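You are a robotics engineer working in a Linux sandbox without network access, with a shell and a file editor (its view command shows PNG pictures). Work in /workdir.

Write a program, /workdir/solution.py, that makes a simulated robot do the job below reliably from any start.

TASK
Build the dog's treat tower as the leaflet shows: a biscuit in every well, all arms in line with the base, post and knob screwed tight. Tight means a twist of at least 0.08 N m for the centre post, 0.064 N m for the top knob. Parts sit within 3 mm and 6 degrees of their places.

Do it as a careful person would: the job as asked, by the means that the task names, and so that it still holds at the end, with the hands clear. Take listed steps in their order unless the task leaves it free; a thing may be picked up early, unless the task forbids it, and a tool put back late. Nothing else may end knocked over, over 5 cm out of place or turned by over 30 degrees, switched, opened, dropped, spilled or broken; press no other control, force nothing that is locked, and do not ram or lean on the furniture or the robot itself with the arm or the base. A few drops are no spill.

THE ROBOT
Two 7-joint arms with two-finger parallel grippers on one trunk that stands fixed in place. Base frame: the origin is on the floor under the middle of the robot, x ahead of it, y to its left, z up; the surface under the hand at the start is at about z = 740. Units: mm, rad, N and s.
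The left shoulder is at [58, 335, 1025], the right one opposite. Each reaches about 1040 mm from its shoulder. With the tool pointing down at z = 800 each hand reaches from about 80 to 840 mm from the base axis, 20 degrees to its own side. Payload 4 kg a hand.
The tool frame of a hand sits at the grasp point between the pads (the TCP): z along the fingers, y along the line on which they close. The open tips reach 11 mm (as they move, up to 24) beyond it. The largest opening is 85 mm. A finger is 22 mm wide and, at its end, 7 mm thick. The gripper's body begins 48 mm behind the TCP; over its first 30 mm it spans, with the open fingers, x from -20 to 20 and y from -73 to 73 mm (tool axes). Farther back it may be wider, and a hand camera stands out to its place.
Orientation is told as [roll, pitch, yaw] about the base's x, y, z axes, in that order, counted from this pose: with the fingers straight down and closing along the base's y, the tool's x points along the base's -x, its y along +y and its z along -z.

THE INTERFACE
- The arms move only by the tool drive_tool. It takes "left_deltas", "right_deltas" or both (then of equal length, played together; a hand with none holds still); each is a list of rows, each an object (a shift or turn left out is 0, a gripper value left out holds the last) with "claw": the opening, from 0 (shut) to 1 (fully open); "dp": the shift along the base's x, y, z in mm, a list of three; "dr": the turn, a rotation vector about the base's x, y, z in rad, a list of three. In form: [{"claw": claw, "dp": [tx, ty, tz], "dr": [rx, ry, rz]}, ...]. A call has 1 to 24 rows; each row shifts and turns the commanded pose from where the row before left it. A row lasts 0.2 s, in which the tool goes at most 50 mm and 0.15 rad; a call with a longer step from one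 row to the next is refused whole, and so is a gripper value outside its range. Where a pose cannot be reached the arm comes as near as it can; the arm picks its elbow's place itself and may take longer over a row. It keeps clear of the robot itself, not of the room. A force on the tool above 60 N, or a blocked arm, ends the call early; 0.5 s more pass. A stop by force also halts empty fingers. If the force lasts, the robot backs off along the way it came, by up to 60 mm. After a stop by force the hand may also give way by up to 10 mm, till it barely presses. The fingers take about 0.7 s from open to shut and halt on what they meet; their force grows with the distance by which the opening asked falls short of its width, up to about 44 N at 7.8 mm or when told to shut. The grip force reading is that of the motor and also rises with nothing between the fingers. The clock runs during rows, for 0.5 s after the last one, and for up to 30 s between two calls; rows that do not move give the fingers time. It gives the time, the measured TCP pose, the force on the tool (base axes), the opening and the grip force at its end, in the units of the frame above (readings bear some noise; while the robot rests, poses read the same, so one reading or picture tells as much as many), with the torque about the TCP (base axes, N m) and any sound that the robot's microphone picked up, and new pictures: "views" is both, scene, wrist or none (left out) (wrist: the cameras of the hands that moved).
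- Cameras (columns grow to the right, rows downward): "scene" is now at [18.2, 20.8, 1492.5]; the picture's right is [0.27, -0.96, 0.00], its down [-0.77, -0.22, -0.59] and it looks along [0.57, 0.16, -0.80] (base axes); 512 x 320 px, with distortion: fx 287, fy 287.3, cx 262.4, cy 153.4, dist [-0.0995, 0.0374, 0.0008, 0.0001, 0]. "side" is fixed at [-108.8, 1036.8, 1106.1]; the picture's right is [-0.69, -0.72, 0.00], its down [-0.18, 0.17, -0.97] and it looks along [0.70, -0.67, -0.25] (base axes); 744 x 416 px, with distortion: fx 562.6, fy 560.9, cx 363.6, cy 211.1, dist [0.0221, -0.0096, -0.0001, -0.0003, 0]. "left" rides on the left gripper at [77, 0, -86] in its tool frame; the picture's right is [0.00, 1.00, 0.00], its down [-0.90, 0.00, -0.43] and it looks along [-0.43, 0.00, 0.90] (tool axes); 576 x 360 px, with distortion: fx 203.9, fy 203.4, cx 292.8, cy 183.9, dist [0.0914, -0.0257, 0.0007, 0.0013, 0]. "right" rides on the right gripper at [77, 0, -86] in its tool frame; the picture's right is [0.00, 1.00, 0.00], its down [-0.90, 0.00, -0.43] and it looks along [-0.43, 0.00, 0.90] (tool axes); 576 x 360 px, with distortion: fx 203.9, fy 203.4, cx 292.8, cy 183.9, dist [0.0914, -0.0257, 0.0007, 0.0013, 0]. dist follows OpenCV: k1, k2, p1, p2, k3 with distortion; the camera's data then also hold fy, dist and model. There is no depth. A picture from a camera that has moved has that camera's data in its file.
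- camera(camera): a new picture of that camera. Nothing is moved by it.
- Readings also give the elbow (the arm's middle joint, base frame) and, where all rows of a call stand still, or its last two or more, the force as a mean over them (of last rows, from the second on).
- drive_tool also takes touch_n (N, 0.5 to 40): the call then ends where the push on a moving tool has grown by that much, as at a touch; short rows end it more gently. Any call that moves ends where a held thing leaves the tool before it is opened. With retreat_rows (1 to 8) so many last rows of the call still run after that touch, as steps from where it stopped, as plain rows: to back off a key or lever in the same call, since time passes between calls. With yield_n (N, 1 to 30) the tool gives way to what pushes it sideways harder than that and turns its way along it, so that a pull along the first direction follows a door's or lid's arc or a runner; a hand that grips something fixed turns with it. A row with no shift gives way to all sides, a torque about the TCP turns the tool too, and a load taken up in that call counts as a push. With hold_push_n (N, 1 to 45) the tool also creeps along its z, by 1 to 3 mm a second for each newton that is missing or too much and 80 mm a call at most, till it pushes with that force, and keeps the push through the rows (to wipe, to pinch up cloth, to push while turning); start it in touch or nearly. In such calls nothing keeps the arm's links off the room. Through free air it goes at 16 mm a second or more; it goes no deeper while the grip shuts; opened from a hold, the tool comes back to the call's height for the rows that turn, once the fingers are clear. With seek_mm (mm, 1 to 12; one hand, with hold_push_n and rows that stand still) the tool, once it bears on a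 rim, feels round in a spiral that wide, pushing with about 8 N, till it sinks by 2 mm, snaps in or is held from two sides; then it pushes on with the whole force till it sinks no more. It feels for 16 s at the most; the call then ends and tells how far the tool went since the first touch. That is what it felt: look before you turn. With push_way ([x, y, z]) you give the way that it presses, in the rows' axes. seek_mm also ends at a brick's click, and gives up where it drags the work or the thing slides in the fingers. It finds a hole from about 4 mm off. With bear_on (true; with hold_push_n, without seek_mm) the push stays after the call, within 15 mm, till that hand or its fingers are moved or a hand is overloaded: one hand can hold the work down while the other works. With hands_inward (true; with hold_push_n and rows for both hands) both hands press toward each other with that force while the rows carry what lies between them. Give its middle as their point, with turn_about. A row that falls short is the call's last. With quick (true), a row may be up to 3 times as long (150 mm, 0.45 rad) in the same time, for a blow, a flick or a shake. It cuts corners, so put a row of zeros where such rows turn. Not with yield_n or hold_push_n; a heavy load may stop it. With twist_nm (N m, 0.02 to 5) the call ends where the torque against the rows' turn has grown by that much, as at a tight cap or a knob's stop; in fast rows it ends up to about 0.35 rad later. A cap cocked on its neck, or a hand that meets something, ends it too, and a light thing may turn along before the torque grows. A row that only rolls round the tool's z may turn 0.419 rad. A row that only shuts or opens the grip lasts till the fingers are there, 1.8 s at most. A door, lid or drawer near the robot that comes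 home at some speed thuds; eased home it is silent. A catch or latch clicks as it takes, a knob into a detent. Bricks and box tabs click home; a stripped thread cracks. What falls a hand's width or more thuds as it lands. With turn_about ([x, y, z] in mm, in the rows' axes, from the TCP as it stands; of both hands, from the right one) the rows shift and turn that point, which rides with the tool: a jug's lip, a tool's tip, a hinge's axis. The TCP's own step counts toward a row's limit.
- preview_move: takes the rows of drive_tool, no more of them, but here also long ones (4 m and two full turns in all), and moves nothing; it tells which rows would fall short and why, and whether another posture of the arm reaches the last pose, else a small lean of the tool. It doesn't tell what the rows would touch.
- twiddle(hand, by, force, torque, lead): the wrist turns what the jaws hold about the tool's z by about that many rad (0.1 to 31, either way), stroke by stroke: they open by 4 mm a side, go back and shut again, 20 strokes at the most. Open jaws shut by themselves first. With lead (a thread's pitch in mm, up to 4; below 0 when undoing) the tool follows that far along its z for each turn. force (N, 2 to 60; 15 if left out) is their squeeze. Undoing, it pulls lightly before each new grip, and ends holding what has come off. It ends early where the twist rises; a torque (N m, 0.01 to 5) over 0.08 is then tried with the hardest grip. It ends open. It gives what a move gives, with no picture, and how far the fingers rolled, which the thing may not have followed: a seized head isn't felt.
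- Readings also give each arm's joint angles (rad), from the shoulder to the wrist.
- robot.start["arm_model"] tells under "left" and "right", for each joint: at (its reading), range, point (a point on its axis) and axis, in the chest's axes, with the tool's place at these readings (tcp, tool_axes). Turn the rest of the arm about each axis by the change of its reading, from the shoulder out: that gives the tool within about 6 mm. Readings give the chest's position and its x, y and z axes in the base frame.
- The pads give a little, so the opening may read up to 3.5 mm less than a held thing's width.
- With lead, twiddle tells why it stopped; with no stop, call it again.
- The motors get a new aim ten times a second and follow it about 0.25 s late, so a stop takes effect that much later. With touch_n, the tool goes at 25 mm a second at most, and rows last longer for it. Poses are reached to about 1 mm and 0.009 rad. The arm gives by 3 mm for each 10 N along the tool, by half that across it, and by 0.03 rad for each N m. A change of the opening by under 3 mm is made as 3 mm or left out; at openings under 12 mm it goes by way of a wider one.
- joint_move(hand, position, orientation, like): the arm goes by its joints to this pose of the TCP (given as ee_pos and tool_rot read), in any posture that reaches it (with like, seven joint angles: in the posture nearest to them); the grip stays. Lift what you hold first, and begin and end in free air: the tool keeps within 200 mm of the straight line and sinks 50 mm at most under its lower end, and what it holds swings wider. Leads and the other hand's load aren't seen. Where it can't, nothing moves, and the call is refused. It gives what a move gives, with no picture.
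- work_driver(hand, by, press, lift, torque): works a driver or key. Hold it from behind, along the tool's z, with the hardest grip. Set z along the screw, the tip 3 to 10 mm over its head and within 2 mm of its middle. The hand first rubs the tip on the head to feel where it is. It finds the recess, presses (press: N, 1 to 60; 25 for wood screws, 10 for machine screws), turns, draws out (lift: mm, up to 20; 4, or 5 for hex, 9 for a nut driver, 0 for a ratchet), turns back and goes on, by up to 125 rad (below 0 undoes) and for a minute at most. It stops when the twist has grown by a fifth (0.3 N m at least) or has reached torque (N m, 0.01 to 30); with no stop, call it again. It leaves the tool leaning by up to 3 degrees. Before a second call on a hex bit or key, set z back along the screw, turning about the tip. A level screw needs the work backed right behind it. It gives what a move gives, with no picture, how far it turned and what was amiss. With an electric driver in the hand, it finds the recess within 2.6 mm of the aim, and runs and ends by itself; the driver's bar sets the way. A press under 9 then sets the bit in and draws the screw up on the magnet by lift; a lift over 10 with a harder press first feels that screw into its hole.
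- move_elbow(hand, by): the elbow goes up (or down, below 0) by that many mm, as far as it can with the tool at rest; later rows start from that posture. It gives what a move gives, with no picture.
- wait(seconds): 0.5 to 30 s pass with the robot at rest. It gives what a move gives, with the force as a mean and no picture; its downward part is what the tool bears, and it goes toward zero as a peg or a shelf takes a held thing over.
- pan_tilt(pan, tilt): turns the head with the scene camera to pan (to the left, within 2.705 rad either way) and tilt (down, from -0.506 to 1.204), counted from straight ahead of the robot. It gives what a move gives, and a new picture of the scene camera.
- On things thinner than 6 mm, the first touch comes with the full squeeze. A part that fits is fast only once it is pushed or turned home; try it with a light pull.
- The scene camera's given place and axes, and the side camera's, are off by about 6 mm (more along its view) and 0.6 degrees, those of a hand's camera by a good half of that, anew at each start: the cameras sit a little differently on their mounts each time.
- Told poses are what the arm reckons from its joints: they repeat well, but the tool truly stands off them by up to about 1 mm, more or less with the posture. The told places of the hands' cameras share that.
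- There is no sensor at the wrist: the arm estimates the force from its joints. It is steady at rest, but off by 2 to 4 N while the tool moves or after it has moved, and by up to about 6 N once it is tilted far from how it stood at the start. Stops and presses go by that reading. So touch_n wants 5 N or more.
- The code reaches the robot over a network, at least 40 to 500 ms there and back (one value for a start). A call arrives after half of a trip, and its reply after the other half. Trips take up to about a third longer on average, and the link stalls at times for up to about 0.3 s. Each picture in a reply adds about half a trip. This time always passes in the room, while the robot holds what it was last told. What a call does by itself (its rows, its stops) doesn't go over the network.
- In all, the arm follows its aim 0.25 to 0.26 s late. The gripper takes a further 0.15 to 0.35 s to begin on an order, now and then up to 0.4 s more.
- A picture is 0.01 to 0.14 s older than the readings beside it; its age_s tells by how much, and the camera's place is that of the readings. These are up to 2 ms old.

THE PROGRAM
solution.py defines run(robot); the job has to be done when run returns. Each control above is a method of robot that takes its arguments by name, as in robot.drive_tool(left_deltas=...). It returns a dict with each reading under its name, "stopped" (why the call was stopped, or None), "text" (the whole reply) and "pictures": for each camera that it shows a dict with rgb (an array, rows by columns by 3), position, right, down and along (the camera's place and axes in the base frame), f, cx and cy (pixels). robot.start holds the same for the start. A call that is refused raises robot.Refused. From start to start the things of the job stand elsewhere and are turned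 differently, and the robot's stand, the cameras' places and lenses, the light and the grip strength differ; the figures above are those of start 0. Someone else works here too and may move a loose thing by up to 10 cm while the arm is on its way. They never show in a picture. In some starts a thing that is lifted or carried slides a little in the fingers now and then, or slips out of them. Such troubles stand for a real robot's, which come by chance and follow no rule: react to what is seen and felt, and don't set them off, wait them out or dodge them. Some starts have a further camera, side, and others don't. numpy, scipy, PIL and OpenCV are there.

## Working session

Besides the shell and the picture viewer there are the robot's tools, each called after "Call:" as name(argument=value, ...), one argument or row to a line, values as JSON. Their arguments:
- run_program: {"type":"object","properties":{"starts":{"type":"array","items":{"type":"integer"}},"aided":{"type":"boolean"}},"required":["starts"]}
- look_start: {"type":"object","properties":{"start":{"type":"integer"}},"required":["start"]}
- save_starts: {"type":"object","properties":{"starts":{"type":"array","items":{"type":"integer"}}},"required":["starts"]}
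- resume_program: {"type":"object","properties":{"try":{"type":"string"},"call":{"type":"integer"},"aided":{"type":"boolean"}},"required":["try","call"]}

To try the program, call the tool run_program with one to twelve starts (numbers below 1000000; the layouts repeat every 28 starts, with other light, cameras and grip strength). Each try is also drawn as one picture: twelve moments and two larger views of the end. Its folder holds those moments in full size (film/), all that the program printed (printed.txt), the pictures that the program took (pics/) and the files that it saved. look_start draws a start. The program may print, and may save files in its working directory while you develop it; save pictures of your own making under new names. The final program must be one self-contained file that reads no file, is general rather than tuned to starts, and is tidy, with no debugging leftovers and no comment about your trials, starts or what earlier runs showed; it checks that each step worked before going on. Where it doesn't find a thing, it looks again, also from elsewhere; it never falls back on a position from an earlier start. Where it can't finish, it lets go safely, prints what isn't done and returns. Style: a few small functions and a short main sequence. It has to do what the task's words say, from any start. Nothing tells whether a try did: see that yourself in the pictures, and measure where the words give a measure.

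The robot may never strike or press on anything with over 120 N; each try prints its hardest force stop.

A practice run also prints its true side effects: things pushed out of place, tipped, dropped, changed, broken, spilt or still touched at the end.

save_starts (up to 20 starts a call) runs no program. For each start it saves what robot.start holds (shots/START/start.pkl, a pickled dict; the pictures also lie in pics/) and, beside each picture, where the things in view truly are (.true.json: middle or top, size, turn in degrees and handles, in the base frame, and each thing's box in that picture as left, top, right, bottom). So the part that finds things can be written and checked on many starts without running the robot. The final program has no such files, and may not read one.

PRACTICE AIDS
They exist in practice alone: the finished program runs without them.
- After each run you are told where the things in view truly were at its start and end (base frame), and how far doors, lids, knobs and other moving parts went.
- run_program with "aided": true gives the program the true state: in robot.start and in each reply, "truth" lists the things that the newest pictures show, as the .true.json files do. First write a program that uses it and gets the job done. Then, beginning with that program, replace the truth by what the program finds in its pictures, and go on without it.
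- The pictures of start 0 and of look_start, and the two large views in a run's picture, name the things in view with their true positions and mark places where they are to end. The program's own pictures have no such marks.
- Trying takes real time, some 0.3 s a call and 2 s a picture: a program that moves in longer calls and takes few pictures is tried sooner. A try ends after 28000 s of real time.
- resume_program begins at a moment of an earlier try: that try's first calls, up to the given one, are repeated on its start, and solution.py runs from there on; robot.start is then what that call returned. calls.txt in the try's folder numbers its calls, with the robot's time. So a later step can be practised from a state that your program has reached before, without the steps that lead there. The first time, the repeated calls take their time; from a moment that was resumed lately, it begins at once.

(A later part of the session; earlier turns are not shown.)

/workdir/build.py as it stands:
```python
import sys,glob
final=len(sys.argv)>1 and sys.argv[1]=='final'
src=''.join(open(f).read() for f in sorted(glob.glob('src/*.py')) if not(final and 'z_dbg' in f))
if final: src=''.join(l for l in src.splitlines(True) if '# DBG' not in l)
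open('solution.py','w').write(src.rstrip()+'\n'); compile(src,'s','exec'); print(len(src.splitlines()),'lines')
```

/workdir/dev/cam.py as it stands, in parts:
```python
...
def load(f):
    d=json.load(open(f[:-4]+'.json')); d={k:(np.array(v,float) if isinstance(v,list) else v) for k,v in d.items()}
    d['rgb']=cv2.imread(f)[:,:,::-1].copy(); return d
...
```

```bash
cd /workdir && cat src/c_arm.py src/d_pick.py
```

```text
# ---------------------------------------------------------------- moving

TRAVEL = 920.0          # TCP height at which a hand and its load clear all parts
UPPER_ARM, FOREARM = 420.0, 314.0
WRIST = 309.4           # from the TCP back to the wrist
FOLD, STRETCH = 265.0, 720.0        # from the shoulder to the wrist, at least and at most
ROLL = 2.6              # how far the last joint may turn either way
USUAL_POSTURE = [0, 0.3, 0, 1.9, 0, 0.8, 0]


class Arm:
    def __init__(self, robot, name, readings):
        self.robot, self.name, self.readings = robot, name, readings
        self.side = 1 if name == "left" else -1
        self.shoulder = np.array(readings["chest position"]) + [58, 335 * self.side, 0]
        self.offset = np.zeros(3)       # from the TCP that the readings tell to the one that the camera tells
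        self.mount_error = np.eye(4)
        self.table_colour = None
        self.load = None                # the part in the fingers
        self.hold = None                # its pose in the tool frame
        self.origin = None              # the place, yaw and tilt at which it was taken
        self.blocked = []               # places and yaws at which the fingers met something

    def reading(self, key):
        return np.array(self.readings[f"{self.name}_{key}"], float)

    @property
    def place(self):
        return self.reading("ee_pos") + self.offset

    @property
    def tilt(self):
        return self.reading("tool_rot")[1]

    @property
    def yaw(self):
        """The tool's yaw, counted through whole turns by the last joint."""
        rough = self.outward(self.place) - self.side * self.reading("joint angles")[6]
        return rough + wrap(self.reading("tool_rot")[2] - rough)

    @property
    def pose(self):
        return tool_pose(self.place, self.yaw, self.tilt, self.reading("tool_rot")[0])

    @property
    def wound(self):
        """Whether the shoulder or the wrist has turned over, which leaves a joint near its end."""
        return any(np.abs(self.reading("joint angles")[[0, 2, 4]]) > [1.6, 2.3, 2.3])

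    def outward(self, point):
        """The yaw that has the camera on the far side and the last joint in its middle."""
        return np.arctan2(point[1] - self.shoulder[1], point[0] - self.shoulder[0]) + self.side * np.pi

    def nearest_yaw(self, point, yaw, period=2 * np.pi):
        return self.outward(point) + wrap(yaw - self.outward(point), period)

    def span(self, place, yaw, tilt, above=0.0):
        """How far the wrist is from the shoulder, or from a point above it."""
        return np.linalg.norm(transform(tool_pose(place, yaw, tilt), -WRIST * UP) - self.shoulder - UP * above)

    def reaches(self, place, yaw, tilt):
        return FOLD < self.span(place, yaw, tilt) < STRETCH and abs(yaw - self.outward(place)) < ROLL + 0.1

    def within_reach(self, place, yaw, tilt):
        """The place, shifted toward the shoulder or away from it till the hand gets there
        with the upper arm leaning forward, which keeps the shoulder from turning over."""
        places = (place + unit(self.outward(place)) * shift for shift in sorted(range(-200, 400, 5), key=abs))
        leaning = (each for each in places if self.span(each, yaw, tilt, UPPER_ARM) > FOREARM + 25)
        return next((each for each in leaning if self.reaches(each, yaw, tilt)), place)

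    def least_tilt(self, place, yaw):
        return next((tilt for tilt in np.arange(0, 0.6, 0.05) if self.reaches(place, yaw, tilt)), 0.6)

    def drive(self, rows, **options):
        """Plays the rows; tells whether something stopped them."""
        rows = maybe_drop(self, rows, options)  # DBG
        for first in range(0, len(rows), 24):
            self.readings.update(self.robot.drive_tool(**{f"{self.name}_deltas": rows[first:first + 24]}, **options))
            if self.readings["stopped"]:
                dbg('stop', self.readings["stopped"][:90], self.place.round(1), self.reading('wrist_force'), self.reading('grip_width')) if 'touch_n' not in options else 0  # DBG
                break
        if self.load and ("left the tool" in str(self.readings["stopped"])
                          or self.reading("grip_width") < self.load.width - (2.2 if self.load is BISCUIT else 7)):
            name, self.load = self.load.name, None
            dbg('LOST', self.place.round(), self.readings["stopped"], self.readings["text"][-300:] if 'thud' in self.readings["text"] else '')  # DBG
            raise Failed(f"the {name} has left the fingers")
        return bool(self.readings["stopped"])

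    def rows_to(self, place, yaw, tilt, step):
        shift, turn = place - self.place, np.array([yaw - self.yaw, tilt - self.tilt])
        count = int(np.ceil(max(1, np.linalg.norm(shift) / step, np.linalg.norm(turn) / 0.135)))
        poses = [self.pose] + [tool_pose(place, *([yaw, tilt] - turn * k / count)) for k in range(count - 1, -1, -1)]
        turns = [Rotation.from_matrix(b[:3, :3] @ a[:3, :3].T) for a, b in zip(poses, poses[1:])]
        return [{"dp": (shift / count).tolist(), "dr": each.as_rotvec().tolist()} for each in turns]

    def go(self, place, yaw=None, tilt=None, within=4.0, step=45):
        """A straight move through free air, corrected until it is within so many mm."""
        yaw, tilt = self.yaw if yaw is None else yaw, self.tilt if tilt is None else tilt
        for _ in range(3):
            self.drive(self.rows_to(place, yaw, tilt, step))
            if gap(self.place, place) < within and abs(self.place[2] - place[2]) < max(within, 1.5):
                return
        if np.linalg.norm(self.place - place) > 5:
            raise Failed(f"the {self.name} hand does not get to {np.round(place)}")

    def lower(self, depth, step=5.0):
        """Goes straight down; tells whether it touched something on the way."""
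        count = int(np.ceil(depth / step))
        return self.drive([{"dp": [0, 0, -depth / count]}] * count, touch_n=8)

    def rise(self):
        if self.place[2] < TRAVEL - 5:
            self.go(self.within_reach(at_height(self.place, TRAVEL), self.yaw, self.tilt))

    def park(self):
        place = self.shoulder + [440, 110 * self.side, -45]
        self.rise()
        self.drive(self.rows_to(place, self.outward(place), 0.2, 45))

    def unwind(self):
        """Brings the arm back to its usual posture, on its own side where it has room."""
        self.park()
        dbg('WOUND', self.place.round(), self.reading("joint angles"))  # DBG
        here = {"position": self.reading("ee_pos").tolist(), "orientation": self.reading("tool_rot").tolist()}
        with suppress(self.robot.Refused):
            self.readings.update(self.robot.joint_move(hand=self.name, like=USUAL_POSTURE, **here))
        dbg('UNWOUND', self.place.round(), self.reading("joint angles"))  # DBG

    def travel(self, place, yaw, tilt, within=4.0):
        """Goes up, across and down to the place."""
        if self.wound and not self.load:
            self.unwind()
        if self.wound and self.load: dbg('WOUND with load', self.reading("joint angles"))  # DBG
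        self.rise()
        if place[2] < TRAVEL:
            self.go(self.within_reach(at_height(place, TRAVEL), yaw, tilt), yaw, tilt)
        self.go(place, yaw, tilt, within)

    def grip(self, opening):
        self.drive([{"claw": opening / 85}])

    def release(self, opening):
        self.load = None
        self.grip(opening)

    def look(self):
        picture = self.robot.camera(camera=self.name)["pictures"][self.name]
        view = View(picture, self.reading("grip_width"), self.mount_error, self.table_colour)
        self.table_colour = view.table_colour
        self.offset = place_of(view.tool) - self.reading("ee_pos")
        return view

    def look_at(self, point, height=TRAVEL + 10, turn=0.0):
        """A picture with the tool at this height, pointing at the point."""
        yaw = self.outward(point) + turn
        for tilt in np.arange(0.35, 0.9, 0.05):
            place = at_height(point + unit(yaw) * (height - point[2]) * np.tan(tilt), height)
            if self.span(place, yaw, tilt) < STRETCH:
                break
        self.travel(self.within_reach(place, yaw, tilt), yaw, tilt)
        return self.look()


# ---------------------------------------------------------------- finding and taking

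SURVEY = [(620, 290, 0.0), (780, 300, 0.0), (500, 330, 0.0), (620, 0, 0.0), (640, 560, 0.0), (620, 250, 1.2),
          (620, 250, -1.2)]         # x, y toward the arm's own side, and turn of the hand


class Tower:
    """The base's pose and what has been put on it."""

    def __init__(self):
        self.pose, self.layers, self.has_post = level_pose([620, 60, TABLE]), [(BASE, 0.0)], False

    @property
    def top(self):
        part, z = self.layers[-1]
        return TABLE + z + part.height

    def point(self, z, arm=0, radius=0.0):
        return at_height(place_of(self.pose) + unit(yaw_of(self.pose) + arm * THIRD) * radius, z)

    def parts(self):
        """The parts as they look in the base's frame."""
        bare_post = POST._replace(shape=shaft(min(self.top - POST_HOME, 88)))
        layers = self.layers + [(bare_post, POST_HOME - TABLE)] * self.has_post
        return [part._replace(shape=[piece + UP * z for piece in part.shape]) for part, z in layers]

    def obstacles(self):
        """Points on its tops."""
        points = []
        for part, z in self.layers + [(POST, POST_HOME - TABLE)] * self.has_post:
            grid = table_grid(place_of(self.pose), 112, 4.0, TABLE + z + part.height)
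            points.append(grid[rim_distance(part, grid - place_of(self.pose), yaw_of(self.pose)) < 2])
        return np.vstack(points)


def loose_parts(view, part, tower, centre, half):
    """Poses of such parts on the table or, fallen, on the tower."""
    floor, axis = TABLE + 4 * (part is BISCUIT or part is POST), tower.point(0)
    if not tower.has_post:
        return spot(view, part, centre, half, floor)
    if part.arm:
        return spot(view, part, centre, half, floor) or spot(view, part, axis, 160, tower.top)
    wells = [rings((21, 0), centre=tower.point(tower.top, well, BLUE.arm)) for well in range(3)]
    fallen = [pose for pose in spot(view.without(wells, np.eye(4)), part, axis, 110, tower.top)
              if rim_distance(BLUE, place_of(pose) - axis, yaw_of(tower.pose)) < 0]
    outline = [piece for layer in tower.parts() for piece in layer.shape]
    return fallen or spot(view.without(outline, tower.pose), part, centre, half, floor)


def find(arm, part, tower, hint=None):
    """A close picture of a loose part and the poses of all such parts in it."""
    def hints():
        if hint is not None:
            yield at_height(hint, TABLE)
        for x, y, turn in SURVEY:
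            point = np.array([x, y * arm.side, TABLE])
            yield from map(place_of, loose_parts(arm.look_at(point, 1030, turn), part, tower, point, 440)[:2])

    arm.grip(85)
    for point in hints():
        view = arm.look_at(point, point[2] + (230 if part.arm or part is POST else 190))
        poses = loose_parts(view, part, tower, point, 240)
        if poses:
            return view, poses
    raise Failed(f"no {part.name} is to be seen")


def calibrate(arm, tower):
    """Finds the base, and how the camera sits on the hand, by turning and shifting the hand over it."""
    view, poses = find(arm, BASE, Tower(), place_of(tower.pose))
    centre, views = at_height(place_of(poses[0]), TRAVEL + 15), [view]
    centre = arm.within_reach(centre, arm.outward(centre), 0)
    for turn, drop, back in ((0.8, 0, 90), (2.35, 0, 0), (0.8, 110, 0), (-2.35, 110, 0), (-0.8, 0, 0), (-0.8, 50, 90)):
        yaw = arm.outward(centre) + turn
        arm.go(centre + unit(yaw) * back - UP * drop, yaw, 0, within=1.5)
        views.append(arm.look())
    found = fit(views, [BASE], poses[0], (8, 8, 0.5, 0, 0, 0.1), (3, 3, 4, 0.006, 0.006, 0.006))
    dbg('calib', fit.last[0].round(3), round(found.share, 2), 'rms', np.sqrt(np.average(np.minimum(fit.last[1]**2,1), weights=fit.last[2])).round(2))  # DBG
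    if found.share < 0.8:
        raise Failed("the pictures of the base do not agree")
    arm.mount_error = arm.mount_error @ found.mount
    tower.pose = level_pose(at_height(place_of(found.pose), TABLE), yaw_of(found.pose))


def grasp_place(part, pose, yaw, tilt):
    """Where the TCP goes to take the part; a plate is taken by its arm that points along yaw."""
    tip = finger_reach(part.width)
    way = tool_pose(np.zeros(3), yaw, tilt)[:3, 2]
    if part is POST:
        return place_of(pose) + UP * 70 - way * 5
    spare = {BASE.name: 10, BISCUIT.name: 3, KNOB.name: 5}.get(part.name, 2)
    pads = place_of(pose) + (unit(yaw) + UP * slope(pose, yaw)) * {0: 0, BLUE.arm: 41, BASE.arm: 56}[part.arm]
    return at_height(pads - way * (tip - 8 - 5 * tilt), pads[2] + spare + tip * np.cos(tilt) + 11 * abs(np.sin(tilt)))


def open_width(part):
    return min(85, part.width + (16 if part is BISCUIT else 22))


def clearance(place, yaw, tilt, opening, obstacles):
    """The least room between the hand and obstacles, given as points on their tops."""
    hand, room = transform(tool_pose(place, yaw, tilt), hand_points(opening)), 99.0
    for top in np.unique(obstacles[:, 2]):
        low = hand[hand[:, 2] < top + 6, :2]
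        if len(low):
            room = min(room, cKDTree(obstacles[obstacles[:, 2] == top, :2]).query(low)[0].min())
    return room


def obstacles_round(view, part, pose, others, tower):
    """What the hand has to miss when it takes this part: known bodies, and what is not bare table."""
    centre = place_of(pose)
    known = np.vstack([tower.obstacles()] + [rings((13, 13), centre=place_of(other)) for other in others])
    own = [rings((54, -4), (54, 102))] if part is POST else [piece * [1.12, 1.12, 1] for piece in part.shape]
    return [points[points[:, 2] > centre[2] + 1] for points in (known, clutter(view.without(own, pose), centre, 160))]


def plan_grasp(arm, part, pose, obstacles, least_tilt=0.0):
    """The cost, yaw and tilt of the grasp that has room to spare and is as upright as may be."""
    centre, options = place_of(pose), []
    turns = yaw_of(pose) + THIRD * np.arange(3) if part.arm else arm.outward(centre) + np.arange(-1.6, 1.7, 0.2)
    for yaw in (arm.nearest_yaw(centre, turn) for turn in turns):
        for tilt in np.arange(0.35 - slope(pose, yaw) if part.arm else 0.6 if part is RING else least_tilt, 0.9, 0.05):
            place = grasp_place(part, pose, yaw, tilt)
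            if arm.reaches(place, yaw, tilt) and arm.reaches(at_height(place, TRAVEL), yaw, tilt):
                room = sum(weight * min(clearance(place, yaw, tilt, open_width(part), points), 12)
                           for weight, points in zip((0.3, 0.1), obstacles))
                blocked = sum(gap(place, where) < 10 and abs(yaw - how) < 0.5 for where, how in arm.blocked)
                awkward = tilt + 0.1 * abs(yaw - arm.outward(centre)) + 3 * abs(slope(pose, yaw + np.pi / 2))
                options.append((awkward + 2 * blocked - room, yaw, tilt))
                break
    if not options:
        raise Failed(f"the {part.name} is out of reach")
    dbg('grasp', part.name, centre.round(), np.round(min(options), 2))  # DBG
    return min(options)


def close_on(arm, view, part, pose, yaw, tilt):
    """Goes over the part that the view showed, looks whether it is still there, goes down and shuts the fingers."""
    pose = pose @ level_pose(np.zeros(3), yaw - yaw_of(pose))
    arm.grip(open_width(part))
    arm.travel(grasp_place(part, pose, yaw, tilt) + UP * (60 if part is POST else 40), yaw, tilt)
    found = fit_loose([view, arm.look()], part, pose)
    dbg('hover', part.name, round(found.share, 2), (place_of(found.pose) - place_of(pose)).round(1), off_truth(part, found.pose), round(fit.last[0][12], 2))  # DBG
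    if found.share < 0.45 or gap(place_of(found.pose), place_of(pose)) > 8:
        raise Failed(f"the {part.name} is not where it was")
    yaw = arm.nearest_yaw(place_of(pose), yaw_of(found.pose))
    place = grasp_place(part, found.pose, yaw, tilt)
    arm.go(place + UP * (50 if part is POST else 28), yaw, tilt, within=0.7)
    if arm.lower(arm.place[2] - place[2]) and arm.place[2] > place[2] + 2:
        arm.blocked.append((place, yaw))
        raise Failed(f"the fingers met something above the {part.name}")
    arm.grip(part.width - 3.5 if part is BISCUIT else 0)
    dbg('grip', arm.reading('grip_width'), arm.reading('grip_force'), (arm.place - place).round(1))  # DBG
    if not -(2.2 if part is BISCUIT else 5) < arm.reading("grip_width") - part.width < 3:
        raise Failed(f"the fingers have not got the {part.name}")
    square = tool_pose(np.zeros(3), 0, arm.tilt + slope(found.pose, yaw))[:3, :3].T
    arm.hold = frame(square, place_of(np.linalg.inv(arm.pose) @ found.pose) * [1, 0, 1])
    arm.load, arm.origin = part, (arm.place, yaw, tilt)


def put_back(arm):
    """Sets the load down where it was taken."""
    place, yaw, tilt = arm.origin
    arm.travel(place + UP * 40, yaw, tilt, within=0.7)
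    arm.lower(40)
    arm.release(open_width(arm.load))


def take(arm, part, tower, hints, least_tilt=0.0):
    """Finds such a part and lifts it. Of several, the one nearest to the tower is taken first."""
    view, poses = find(arm, part, tower, hints.get(part.name))
    if part is not BISCUIT:
        poses = poses[:1]
    plans = []
    for pose in sorted(poses, key=lambda pose: gap(place_of(pose), place_of(tower.pose)))[:3]:
        obstacles = obstacles_round(view, part, pose, [other for other in poses if other is not pose], tower)
        cost, yaw, tilt = plan_grasp(arm, part, pose, obstacles, least_tilt)
        plans.append((cost + 0.1 * len(plans), yaw, tilt, pose))
    _, yaw, tilt, pose = min(plans, key=lambda plan: plan[0])
    hints[part.name] = np.mean([place_of(pose) for pose in poses], axis=0)
    close_on(arm, view, part, pose, yaw, tilt)
    arm.go(arm.place + UP * 35, step=15)
    arm.rise()


def plan_slide(arms, pose, blocked):
    """A free straight way for the base to a roomy place that both hands reach upright: its shift and turn."""
    centre, tree = place_of(pose), cKDTree(blocked[:, :2])
    spine = np.array([unit(k * THIRD) * r for k in range(3) for r in np.linspace(0, BASE.arm, 5)])

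    def cost(shift, turn):
        poses = [level_pose(centre + shift * t, yaw_of(pose) + turn * t) for t in np.linspace(0.1, 1, 10)]
        room = tree.query([transform(each, spine)[:, :2] for each in poses])[0].min(axis=1) - BASE.width / 2
        if shift.any() and (room.min() < 10 or centre[0] + shift[0] < 490):
            return np.inf
        far = max(gap(centre + shift, arm.shoulder) for arm in arms)
        effort = 0.1 * np.linalg.norm(shift) + 15 * abs(turn)
        return max(far - 645, 0) + 2 * max(far - 695, 0) + effort - 1.5 * min(room[-1], 40)

    moves = [(np.array([x, y, 0.0]), turn) for x in range(-280, 1, 20) for y in range(-160, 161, 20)
             for turn in ((-0.5, -0.25, 0, 0.25, 0.5) if x or y else (0,))]
    return min(moves, key=lambda move: cost(*move))


def set_up_base(arms, tower):
    """Finds the base and, if it stands too far off, slides it nearer."""
    arm = arms[0]
    calibrate(arm, tower)
    centre = place_of(tower.pose)
    if max(gap(centre, each.shoulder) for each in arms) < 665:
        return
    view = arm.look_at(centre - [110, 0, 0], 1040)
    grid = table_grid(centre, 400, 5.0, TABLE + 10)
    blocked = grid[view.plan(view.mask("table"), grid) < 0.75]
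    blocked = blocked[rim_distance(BASE, blocked - centre, yaw_of(tower.pose)) > 16]
    move = plan_slide(arms, tower.pose, blocked)
    dbg('slide', centre.round(), move)  # DBG
    if move[0].any():
        _, yaw, tilt = plan_grasp(arm, BASE, tower.pose, [blocked + UP * 20])
        close_on(arm, view, BASE, tower.pose, yaw, tilt)
        goal = level_pose(place_of(arm.pose @ arm.hold) + move[0], arm.yaw + move[1])
        arm.go(place_for(arm, place_of(goal), arm.yaw + move[1], tilt), arm.yaw + move[1], tilt, step=10)
        tower.pose = level_pose(at_height(place_of(arm.pose @ arm.hold), TABLE), yaw_of(arm.pose @ arm.hold))
        arm.release(85)
```

```bash
cd /workdir && cat src/e_build.py src/f_main.py src/z_dbg.py
```

```text
# ---------------------------------------------------------------- building

POST_HOME = TABLE + 22          # height of the post's lower end when it is screwed home
POST_TIP = POST_HOME + POST.height
CATCH = 3.0                     # a threaded part sinks by this much when it has found its place

# Shifts that feel round a spot in two rings.
SPIRAL = [(0, 0)] + [unit(k * np.pi / (3 * ring))[:2] * 1.5 * ring for ring in (1, 2) for k in range(6 * ring)]

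# A threaded part, the heights of its underside where its thread begins and ends, the angle
# by which it is run down, and the TCP's height above its underside for screwing.
Thread = namedtuple("Thread", "part entry home angle grip")
POST_THREAD = Thread(POST, TABLE + BASE.height, POST_HOME, 8 * np.pi + 0.3, 72)
KNOB_THREAD = Thread(KNOB, POST_TIP, POST_TIP - 12, 12 * np.pi - 0.1, 27)


def place_for(arm, point, yaw, tilt):
    """Where the TCP goes to have the load's origin at the point."""
    return point - transform(tool_pose(np.zeros(3), yaw, tilt), place_of(arm.hold))


def levelling_tilt(arm):
    return np.arctan2(arm.hold[0, 2], -arm.hold[2, 2])


def check_load(arm, view, sag=3.0):
    """Sees how the load sits in the fingers now, and hides it in the picture. Its height may be off by sag."""
    spread = (4, 1, 2, 0.004, 0.06, 0.02) if arm.load.arm else (1.7, 0.7, sag, 0, 0, 0)
    found = fit([view], [arm.load], view.tool @ arm.hold, spread)
    dbg('load', arm.load.name, round(found.share, 2), fit.last[0][[0, 1, 2, 3, 4, 5, 12]].round(2), off_truth(arm.load, found.pose))  # DBG
    if found.share > 0.35:
        arm.hold = np.linalg.inv(view.tool) @ found.pose
    view.hide(arm.load.shape, view.tool @ arm.hold)


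def check_tower(view, tower):
    """Brings the tower's pose up to date, also if it has moved; tells by how much it has turned."""
    top, z = next((part, z) for part, z in reversed(tower.layers) if part.arm)
    guesses = [tower.pose] + [pose for _, pose in search(view, top, place_of(tower.pose), 240, TABLE + z)[:1]]
    found = max((fit([view], tower.parts(), level_pose(at_height(place_of(pose), TABLE), yaw_of(pose)), FLAT)
                 for pose in guesses), key=lambda each: each.points)
    turn = wrap(yaw_of(found.pose) - yaw_of(tower.pose), THIRD)
    dbg('tower', found.points, (place_of(found.pose) - place_of(tower.pose)).round(1)[:2], round(turn, 3), off_truth(BASE, found.pose))  # DBG
    if found.points < 35:
        raise Failed("the tower is not to be seen")
    tower.pose = level_pose(place_of(found.pose), yaw_of(tower.pose) + turn)
    return turn


def bring(arm, tower, yaw):
    """Carries the load up to the tower and looks at both."""
    tilt = levelling_tilt(arm)
    place = at_height(place_for(arm, tower.point(0), yaw, tilt) + unit(yaw) * (45 + 100 * min(tilt, 0.4)), TRAVEL)
    arm.travel(arm.within_reach(place, yaw, tilt), yaw, tilt)
    view = arm.look()
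    check_load(arm, view)
    check_tower(view, tower)


def hover(arm, point, yaw, within=0.6):
    """Holds the load level, with its origin at the point and turned to yaw."""
    tilt = levelling_tilt(arm)
    yaw -= yaw_of(tool_pose(np.zeros(3), 0, tilt) @ arm.hold)
    place = place_for(arm, point, yaw, tilt)
    move = arm.travel if gap(place, arm.place) > 20 else arm.go
    move(place, yaw, tilt, within)


def sight_post(arm, tower, yaw):
    """Looks through the load's hole at the post's shoulder. Returns where that is."""
    shoulder = tower.point(POST_HOME + 90)
    ray = transform(tool_pose(np.zeros(3), yaw, levelling_tilt(arm)), place_of(arm.hold) - MOUNT)
    hover(arm, shoulder + ray * 55 / ray[2], yaw, within=1.5)
    view = arm.look()
    check_load(arm, view)
    hole = [view.silhouette([rings((8, z))], view.tool @ arm.hold) for z in (0, arm.load.height)]
    view.free = np.maximum(view.free, hole[0] * hole[1])
    found = fit([view], [SHOULDER], level_pose(shoulder), (2, 2, 0, 0, 0, 0))
    dbg('sight', round(found.share, 2), found.points, fit.last[0][[0, 1, 12]].round(2), off_truth(POST, found.pose))  # DBG
    return place_of(found.pose) if found.share > 0.5 else shoulder


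def load_height(arm):
    return place_of(arm.pose @ arm.hold)[2]


def rub(arm):
    """Rubs the load lightly round on what it rests on; tells whether it has dropped."""
    rest = arm.place[2]
    for step in np.diff([(0, 0, 0)] + [(*shift, -2) for shift in SPIRAL], axis=0):
        arm.drive([{"dp": step.tolist()}])
        dbg('rub', (arm.place - [0, 0, rest]).round(1), arm.reading('wrist_force'))  # DBG
        if arm.place[2] < rest - 1.3:
            return True
    return False


def thread_on(arm, part, tower):
    """Lowers a plate or the ring over the post onto the top layer."""
    def heading():
        return arm.nearest_yaw(tower.point(0), yaw_of(tower.pose), THIRD) if part.arm else arm.outward(tower.point(0))

    def goes_down():
        arm.lower(load_height(arm) - tower.top + 2)
        dbg('down', (place_of(arm.pose @ arm.hold) - tower.point(tower.top)).round(1), arm.reading('wrist_force'))  # DBG
        return load_height(arm) < tower.top + 5.5

    bring(arm, tower, heading())
    for _ in range(3):
        hover(arm, sight_post(arm, tower, heading()) + UP * 10, heading())
        dbg('over', (place_of(arm.pose @ arm.hold) - tower.point(0))[:2].round(1))  # DBG
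        if goes_down() or rub(arm) and goes_down():
            arm.release(open_width(part) - 6)
            return
        arm.go(arm.place + UP * (POST_TIP + 8 - load_height(arm)), step=15)
    raise Failed(f"the {part.name} does not go over the post")


def straighten(arm, tower, part):
    """Turns the uppermost plate on the post, which may be this part, into line with the base."""
    def layer(plate, z):
        starts = (level_pose(tower.point(z), yaw_of(tower.pose) + turn) for turn in np.arange(-1, 1.1, 0.2))
        fits = (fit([view], [plate], start, (2, 2, 0, 0, 0, 0.1)) for start in starts)
        return max(fits, key=lambda each: each.points)

    arm.grip(85)
    view = arm.look_at(tower.point(tower.top), tower.top + 170)
    check_tower(view, tower)
    base, found = layer(BASE, TABLE), layer(part, tower.top)
    if found.share < 0.7:
        part = tower.layers[-1][0]
        found = layer(part, tower.top - part.height)
    skew = wrap(yaw_of(found.pose) - yaw_of(base.pose), THIRD)
    dbg('straighten', part.name, round(found.share, 2), base.points, round(skew, 2), off_truth(BASE, base.pose))  # DBG
    if base.points > 35 and found.share > 0.7 and abs(skew) > 0.05:
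        tower.pose = level_pose(tower.point(TABLE), yaw_of(base.pose))
        _, yaw, tilt = plan_grasp(arm, part, found.pose, [])
        close_on(arm, view, part, found.pose, yaw, tilt)
        for turn in np.linspace(0, skew, 2 + int(abs(skew) / 0.15))[1:]:
            hover(arm, tower.point(place_of(found.pose)[2] + 2), yaw - turn)
        arm.release(open_width(part) - 6)


def gauge_load(arm, point, yaw):
    """Touches this point with the load's underside, which tells how far the load has slid in the fingers."""
    hover(arm, point + UP * 18, yaw, within=2)
    if not arm.lower(27, step=3):
        raise Failed(f"nothing bears the {arm.load.name}")
    dbg('rim', round(load_height(arm) - point[2], 1))  # DBG
    arm.hold = arm.hold @ level_pose(UP * (point[2] - load_height(arm)))
    arm.go(arm.place + UP * 6)
    check_load(arm, arm.look(), sag=0)


def start_thread(arm, tower, entry):
    """Feels for the place where the load sinks into its thread, which begins at this height."""
    yaw = arm.outward(tower.point(0))
    bring(arm, tower, yaw)
    gauge_load(arm, tower.point(entry) + unit(yaw + np.pi / 2) * 11, yaw)
    rests = [entry]
    for shift in SPIRAL:
        rim = max(rests[-3:])
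        hover(arm, tower.point(rim + 4) + [*shift, 0], yaw)
        over = (place_of(arm.pose @ arm.hold) - tower.point(0))[:2].round(1)  # DBG
        arm.lower(12, step=3)
        rests.append(load_height(arm))
        dbg('feel', over, round(load_height(arm) - rim, 1), arm.reading('wrist_force'))  # DBG
        if CATCH - 1 < rim - rests[-1] < CATCH + 3:
            arm.release(open_width(arm.load))
            return
        arm.go(arm.place + UP * (rim + 4 - rests[-1]))
    raise Failed(f"the {arm.load.name} does not find its thread")


def well_yaw(arm, tower, well):
    """The yaw that has the fingers close across the well's arm."""
    return arm.nearest_yaw(tower.point(0, well, BLUE.arm), yaw_of(tower.pose) + well * THIRD, np.pi)


def fill_well(arm, tower, well):
    """Lowers the biscuit into the well as far as the fingers can go, and lets go."""
    bring(arm, tower, well_yaw(arm, tower, well))
    hover(arm, tower.point(tower.top + 16, well, BLUE.arm), well_yaw(arm, tower, well), within=4)
    check_load(arm, arm.look())
    hover(arm, tower.point(tower.top + 8, well, BLUE.arm), well_yaw(arm, tower, well))
    depth = arm.place[2] - finger_reach(BISCUIT.width) * np.cos(arm.tilt) - 11 * abs(np.sin(arm.tilt)) - tower.top - 1.5
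    goal = arm.place[2] - depth
    if arm.lower(depth, step=4) and arm.place[2] > goal + 2.5:
        raise Failed("the biscuit does not enter the well")
    arm.release(BISCUIT.width + 8)


def take_hold(arm, tower, thread, z, turn):
    """Shuts the fingers on the part, whose underside is at z, with the hand turned back by the angle."""
    axis = tower.point(z + thread.grip)
    start = arm.outward(axis) + turn
    count = int(np.ceil(abs(start - arm.yaw) / 0.4))
    if count > 2:
        arm.drive([{"dr": [0, 0, (start - arm.yaw) / count]}] * count)
    arm.go(axis, start, 0, within=0.8)
    arm.grip(0)
    if not -5 < arm.reading("grip_width") - thread.part.width < 3:
        raise Failed(f"the fingers have not got the {thread.part.name}")


def is_tight(arm, tower, thread):
    """Turns the part on in small steps. It is tight if the whole tower turns along or the pads
    slip on the post, either of which takes more than the twist that is asked."""
    check_tower(arm.look(), tower)
    take_hold(arm, tower, thread, thread.home, 0.3)
    check_tower(arm.look(), tower)
    followed = 0.0
    for _ in range(8):
        arm.drive([{"dr": [0, 0, -0.04]}] * 2)
        followed -= check_tower(arm.look(), tower)
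        if followed > 0.025:
            break
    twist = arm.reading("wrist_torque")[2]
    arm.grip(thread.part.width + 15)
    twist -= arm.reading("wrist_torque")[2]
    dbg('short', _, round(twist, 2), round(followed, 3))  # DBG
    return followed > 0.025 or thread.part is POST and twist > 0.1


def screw_tight(arm, tower, thread, strokes):
    """Runs the part down with the strokes that are left, and tightens it."""
    lead = (thread.entry - CATCH - thread.home) / thread.angle
    arm.grip(open_width(thread.part))
    arm.travel(tower.point(thread.entry + thread.grip + 52), arm.outward(tower.point(0)) + ROLL * bool(strokes), 0)
    check_tower(arm.look(), tower)
    while strokes:
        take_hold(arm, tower, thread, thread.home + sum(strokes) * lead, strokes[0] / 2)
        count = int(np.ceil(strokes[0] / 0.4))
        step = strokes.pop(0) / count
        arm.drive([{"dp": [0, 0, -2.5]}] + [{"dr": [0, 0, -step], "dp": [0, 0, -lead * step]}] * count)
        arm.grip(thread.part.width + 15)
    if not any(is_tight(arm, tower, thread) for _ in range(5)):
        raise Failed(f"the {thread.part.name} does not come tight")


def is_at(arm, tower, part, z, well=None):
    """Looks, if need be from two sides, whether the part sits at this height on the tower's axis
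    or in the given well. The axis is looked at from aside, which shows the lower layers too."""
    def goal():
        return level_pose(tower.point(z) if well is None else tower.point(z, well, BLUE.arm), yaw_of(tower.pose))

    aside, tolerance, share = (1.5 * (tower.top - TABLE), 3, 0.7) if well is None else (0, 8.5, 0.5)
    visible = POST._replace(shape=shaft(12)) if part is POST else part
    arm.grip(85)
    for turn in (0, 0.9 * arm.side):
        aim = place_of(goal()) + unit(arm.outward(tower.point(0)) + turn - arm.side * np.pi / 2) * aside
        view = arm.look_at(at_height(aim, tower.top), tower.top + 170, turn)
        check_tower(view.without(part.shape, goal()) if part.arm else view, tower)
        found = fit([view], [visible], goal(), (5, 5, 0, 0, 0, 0.1 * bool(part.arm)))
        miss = np.linalg.inv(goal()) @ found.pose
        dbg('seen', part.name, round(found.share, 2), (place_of(found.pose) - place_of(goal())).round(1)[:2], round(np.degrees(yaw_of(miss)), 1), off_truth(part, found.pose))  # DBG
        if found.share > share and np.linalg.norm(place_of(miss)) < tolerance and abs(yaw_of(miss)) < 0.09:
            return True
    return False


# ---------------------------------------------------------------- the job

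class Job:
    def __init__(self, robot):
        readings = dict(robot.start)
        self.left, self.right = self.arms = [Arm(robot, name, readings) for name in ("left", "right")]
        self.troubles = (Failed, robot.Refused)
        self.tower, self.hints, self.busy = Tower(), {}, self.right

    def attempt(self, arm, what, step, tries=6):
        """Runs the step with the other arm parked, again after a trouble, until it tells that it is done."""
        if self.busy is not arm:
            self.busy.park()
            self.busy = arm
        dbg('=====', what)  # DBG
        for _ in range(tries):
            try:
                if step() is not False:
                    return
            except self.troubles as trouble:
                print(f"{what}: {trouble}")
                dbg('TROUBLE', trouble)  # DBG
                if not arm.load:
                    arm.grip(min(85, arm.reading("grip_width") + 15))
                elif arm.wound:
                    put_back(arm)
                arm.rise()
        raise Failed(what)

    def add(self, arm, part, put, z, well=None, least_tilt=0.0):
        """Takes such a part and puts it on, until it is seen in its place."""
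        tried = False

        def step():
            nonlocal tried
            if tried and not arm.load:
                self.hints[part.name] = arm.place
                if part.arm:
                    straighten(arm, self.tower, part)
                if is_at(arm, self.tower, part, z, well):
                    return True
            tried = True
            if not arm.load:
                take(arm, part, self.tower, self.hints, least_tilt)
            put()
            return is_at(arm, self.tower, part, z, well)

        self.attempt(arm, f"putting on the {part.name}", step)

    def set_up(self):
        self.attempt(self.left, "setting up the base", lambda: set_up_base(self.arms, self.tower))
        self.attempt(self.right, "measuring the base", lambda: calibrate(self.right, self.tower))

    def screw_on(self, thread):
        arm, tower, part = self.right, self.tower, thread.part
        tilt = arm.least_tilt(tower.point(TRAVEL), arm.outward(tower.point(0)))
        self.add(arm, part, lambda: start_thread(arm, tower, thread.entry), thread.entry - CATCH, least_tilt=tilt)
        tower.has_post = True
        nearer = min(self.arms, key=lambda each: gap(each.shoulder, tower.point(0)))
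        strokes = list(np.diff([*np.arange(0, thread.angle, 2 * ROLL), thread.angle]))
        self.attempt(nearer, f"tightening the {part.name}", lambda: screw_tight(nearer, tower, thread, strokes), 3)

    def stack(self, arm, part):
        self.add(arm, part, lambda: thread_on(arm, part, self.tower), self.tower.top)
        self.tower.layers.append((part, self.tower.top - TABLE))

    def fill(self, well):
        arm, tower = self.right, self.tower
        tilt = arm.least_tilt(tower.point(tower.top + 50, well, BLUE.arm), well_yaw(arm, tower, well))
        self.add(arm, BISCUIT, lambda: fill_well(arm, tower, well), tower.top - 15, well, tilt)

    def leave(self):
        """Takes the working hand away, empty."""
        try:
            if self.busy.load:
                put_back(self.busy)
            self.busy.park()
        except self.troubles as trouble:
            print(f"taking the hand away: {trouble}")


def run(robot):
    job = Job(robot)
    try:
        job.set_up()
        job.screw_on(POST_THREAD)
        for tier in (BLUE, YELLOW, RED):
            job.stack(job.left, tier)
            for well in range(3):
                if SKIP: break  # DBG
                job.fill(well)
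        job.stack(job.right, COVER)
        job.stack(job.right, RING)
        job.screw_on(KNOB_THREAD)
        print("The tower is built.")
    except job.troubles as trouble:
        print(f"Not done: {trouble}, and the steps after it.")
    job.leave()
    job.busy.look_at(job.tower.point(800), 1000); dbg('END', SPY.truth)  # DBG

SKIP=False
class Spy:
    def __init__(s, robot): s.r=robot; s.truth=None; s.clock=0; s.n=0
    def __getattr__(s,k):
        a=getattr(s.r,k)
        if not callable(a) or k=='Refused': return a
        def f(**kw):
            r=a(**kw); s.n+=1
            if r.get('truth') is not None and r.get('pictures'): s.truth=r['truth']
            if r.get('truth') and r.get('pictures'):
                odd=[(t['name'],t['centre'],t['tilt']) for t in r['truth'] if t['tilt']>3 or t['centre'][2]<740]
                if odd: dbg('ODD',odd)
            if 'thud' in r.get('text','') or 'crack' in r.get('text',''): dbg('SOUND',[l for l in r['text'].splitlines() if 'thud' in l or 'crack' in l])
            if 'clock' in r: s.clock=r['clock']
            return r
        return f
DROPS={} and {'blue tier':(1,.03),'yellow tier':(1,.03),'red tier':(1,.03),'green cover':(1,.06),'biscuit':(1,.01),'spacer ring':(1,.04),'top knob':(1,.05)}
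def maybe_drop(arm,rows,options):
    """test hook: the program itself opens the hand in mid carry"""
    if not arm.load or options or 'claw' in rows[0] or DROPS.get(arm.load.name,(0,0))[0]<1: return rows
    n,p=DROPS[arm.load.name]
    for i,row in enumerate(rows):
        if np.linalg.norm(row.get('dp',[0]))>14 and SPY.rng.random()<p:
            DROPS[arm.load.name]=n-1,p
            r=arm.robot.drive_tool(**{arm.name+'_deltas':rows[:i]+[{**row,'claw':1}]+rows[i+1:i+3]})
            dbg('TESTDROP',arm.load.name,r[arm.name+'_ee_pos'])
            return [{'claw':0.1}]
    return rows
def dbg(*a):
    print(f'[{SPY.n} {SPY.clock:.0f}]',*[str(x).replace('  ',' ') for x in a],file=open('log.txt','a'))
def off_truth(part,pose):
    out=[]
    for t in SPY.truth or []:
        if part.name in t['name']:
            a=np.radians(t['yaw']+90); c=np.array([*t['centre'][:2],t['foot_top_z'][0]])
            if part.arm: c=c-unit(a)*(18 if 'base' in t['name'] else 16.5)
            out.append((gap(c,place_of(pose)),(place_of(pose)-c).round(1).tolist(),round(np.degrees(wrap(yaw_of(pose)-a,THIRD)),1) if part.arm else '',t['tilt']))
    return 'T'+' '.join(map(str,min(out)[1:])) if out else ''
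np.set_printoptions(suppress=True,linewidth=200)
main_run=run
def run(robot):
    global SPY
    SPY=Spy(robot); SPY.rng=np.random.default_rng(int(abs(sum(robot.start['left_ee_pos']))*10)); main_run(SPY)
```

```bash
cd /workdir && sed -i 's/> \[1.6, 2.3, 2.3\]/> [1.9, 2.3, 2.3]/' src/c_arm.py && python3 build.py && python3 - <<'E'
import pickle,glob
f=sorted(glob.glob('shots/*/start.pkl'))[0]
s=pickle.load(open(f,'rb'))
print([j['range'] for j in s['arm_model']['left']['joints']] if 'joints' in s['arm_model']['left'] else s['arm_model']['left'])
E
```

```text
1159 lines
{'at': [-0.44035, 0.74613, -1.25873, 1.40167, 0.70616, 1.48702, 2.3555], 'range': [[-3.05433, 3.05433], [-2.19911, 2.19911], [-3.05433, 3.05433], [0.03491, 2.53073], [-3.05433, 3.05433], [-2.04204, 2.04204], [-3.05433, 3.05433]], 'point': [[60.0, 330.0, -128.4], [57.7, 334.9, 0.0], [184.2, 401.5, 154.5], [310.2, 458.7, 313.1], [453.8, 308.1, 300.1], [528.3, 233.3, 291.5], [528.5, 233.0, 124.0]], 'axis': [[0.0, 0.0, -1.0], [-0.4263, 0.9046, 0.0], [0.6141, 0.2894, 0.7343], [0.5012, 0.5757, -0.6461], [0.7043, -0.7051, -0.0819], [0.7076, 0.7066, 0.0009], [0.002, -0.0007, -1.0]], 'slides': [False, False, False, False, False, False, False], 'tcp': [528.8, 232.9, -18.0], 'tool_axes': [[-1.0, 0.0, -0.002], [0.0, 1.0, -0.0007], [0.002, -0.0007, -1.0]]}
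```

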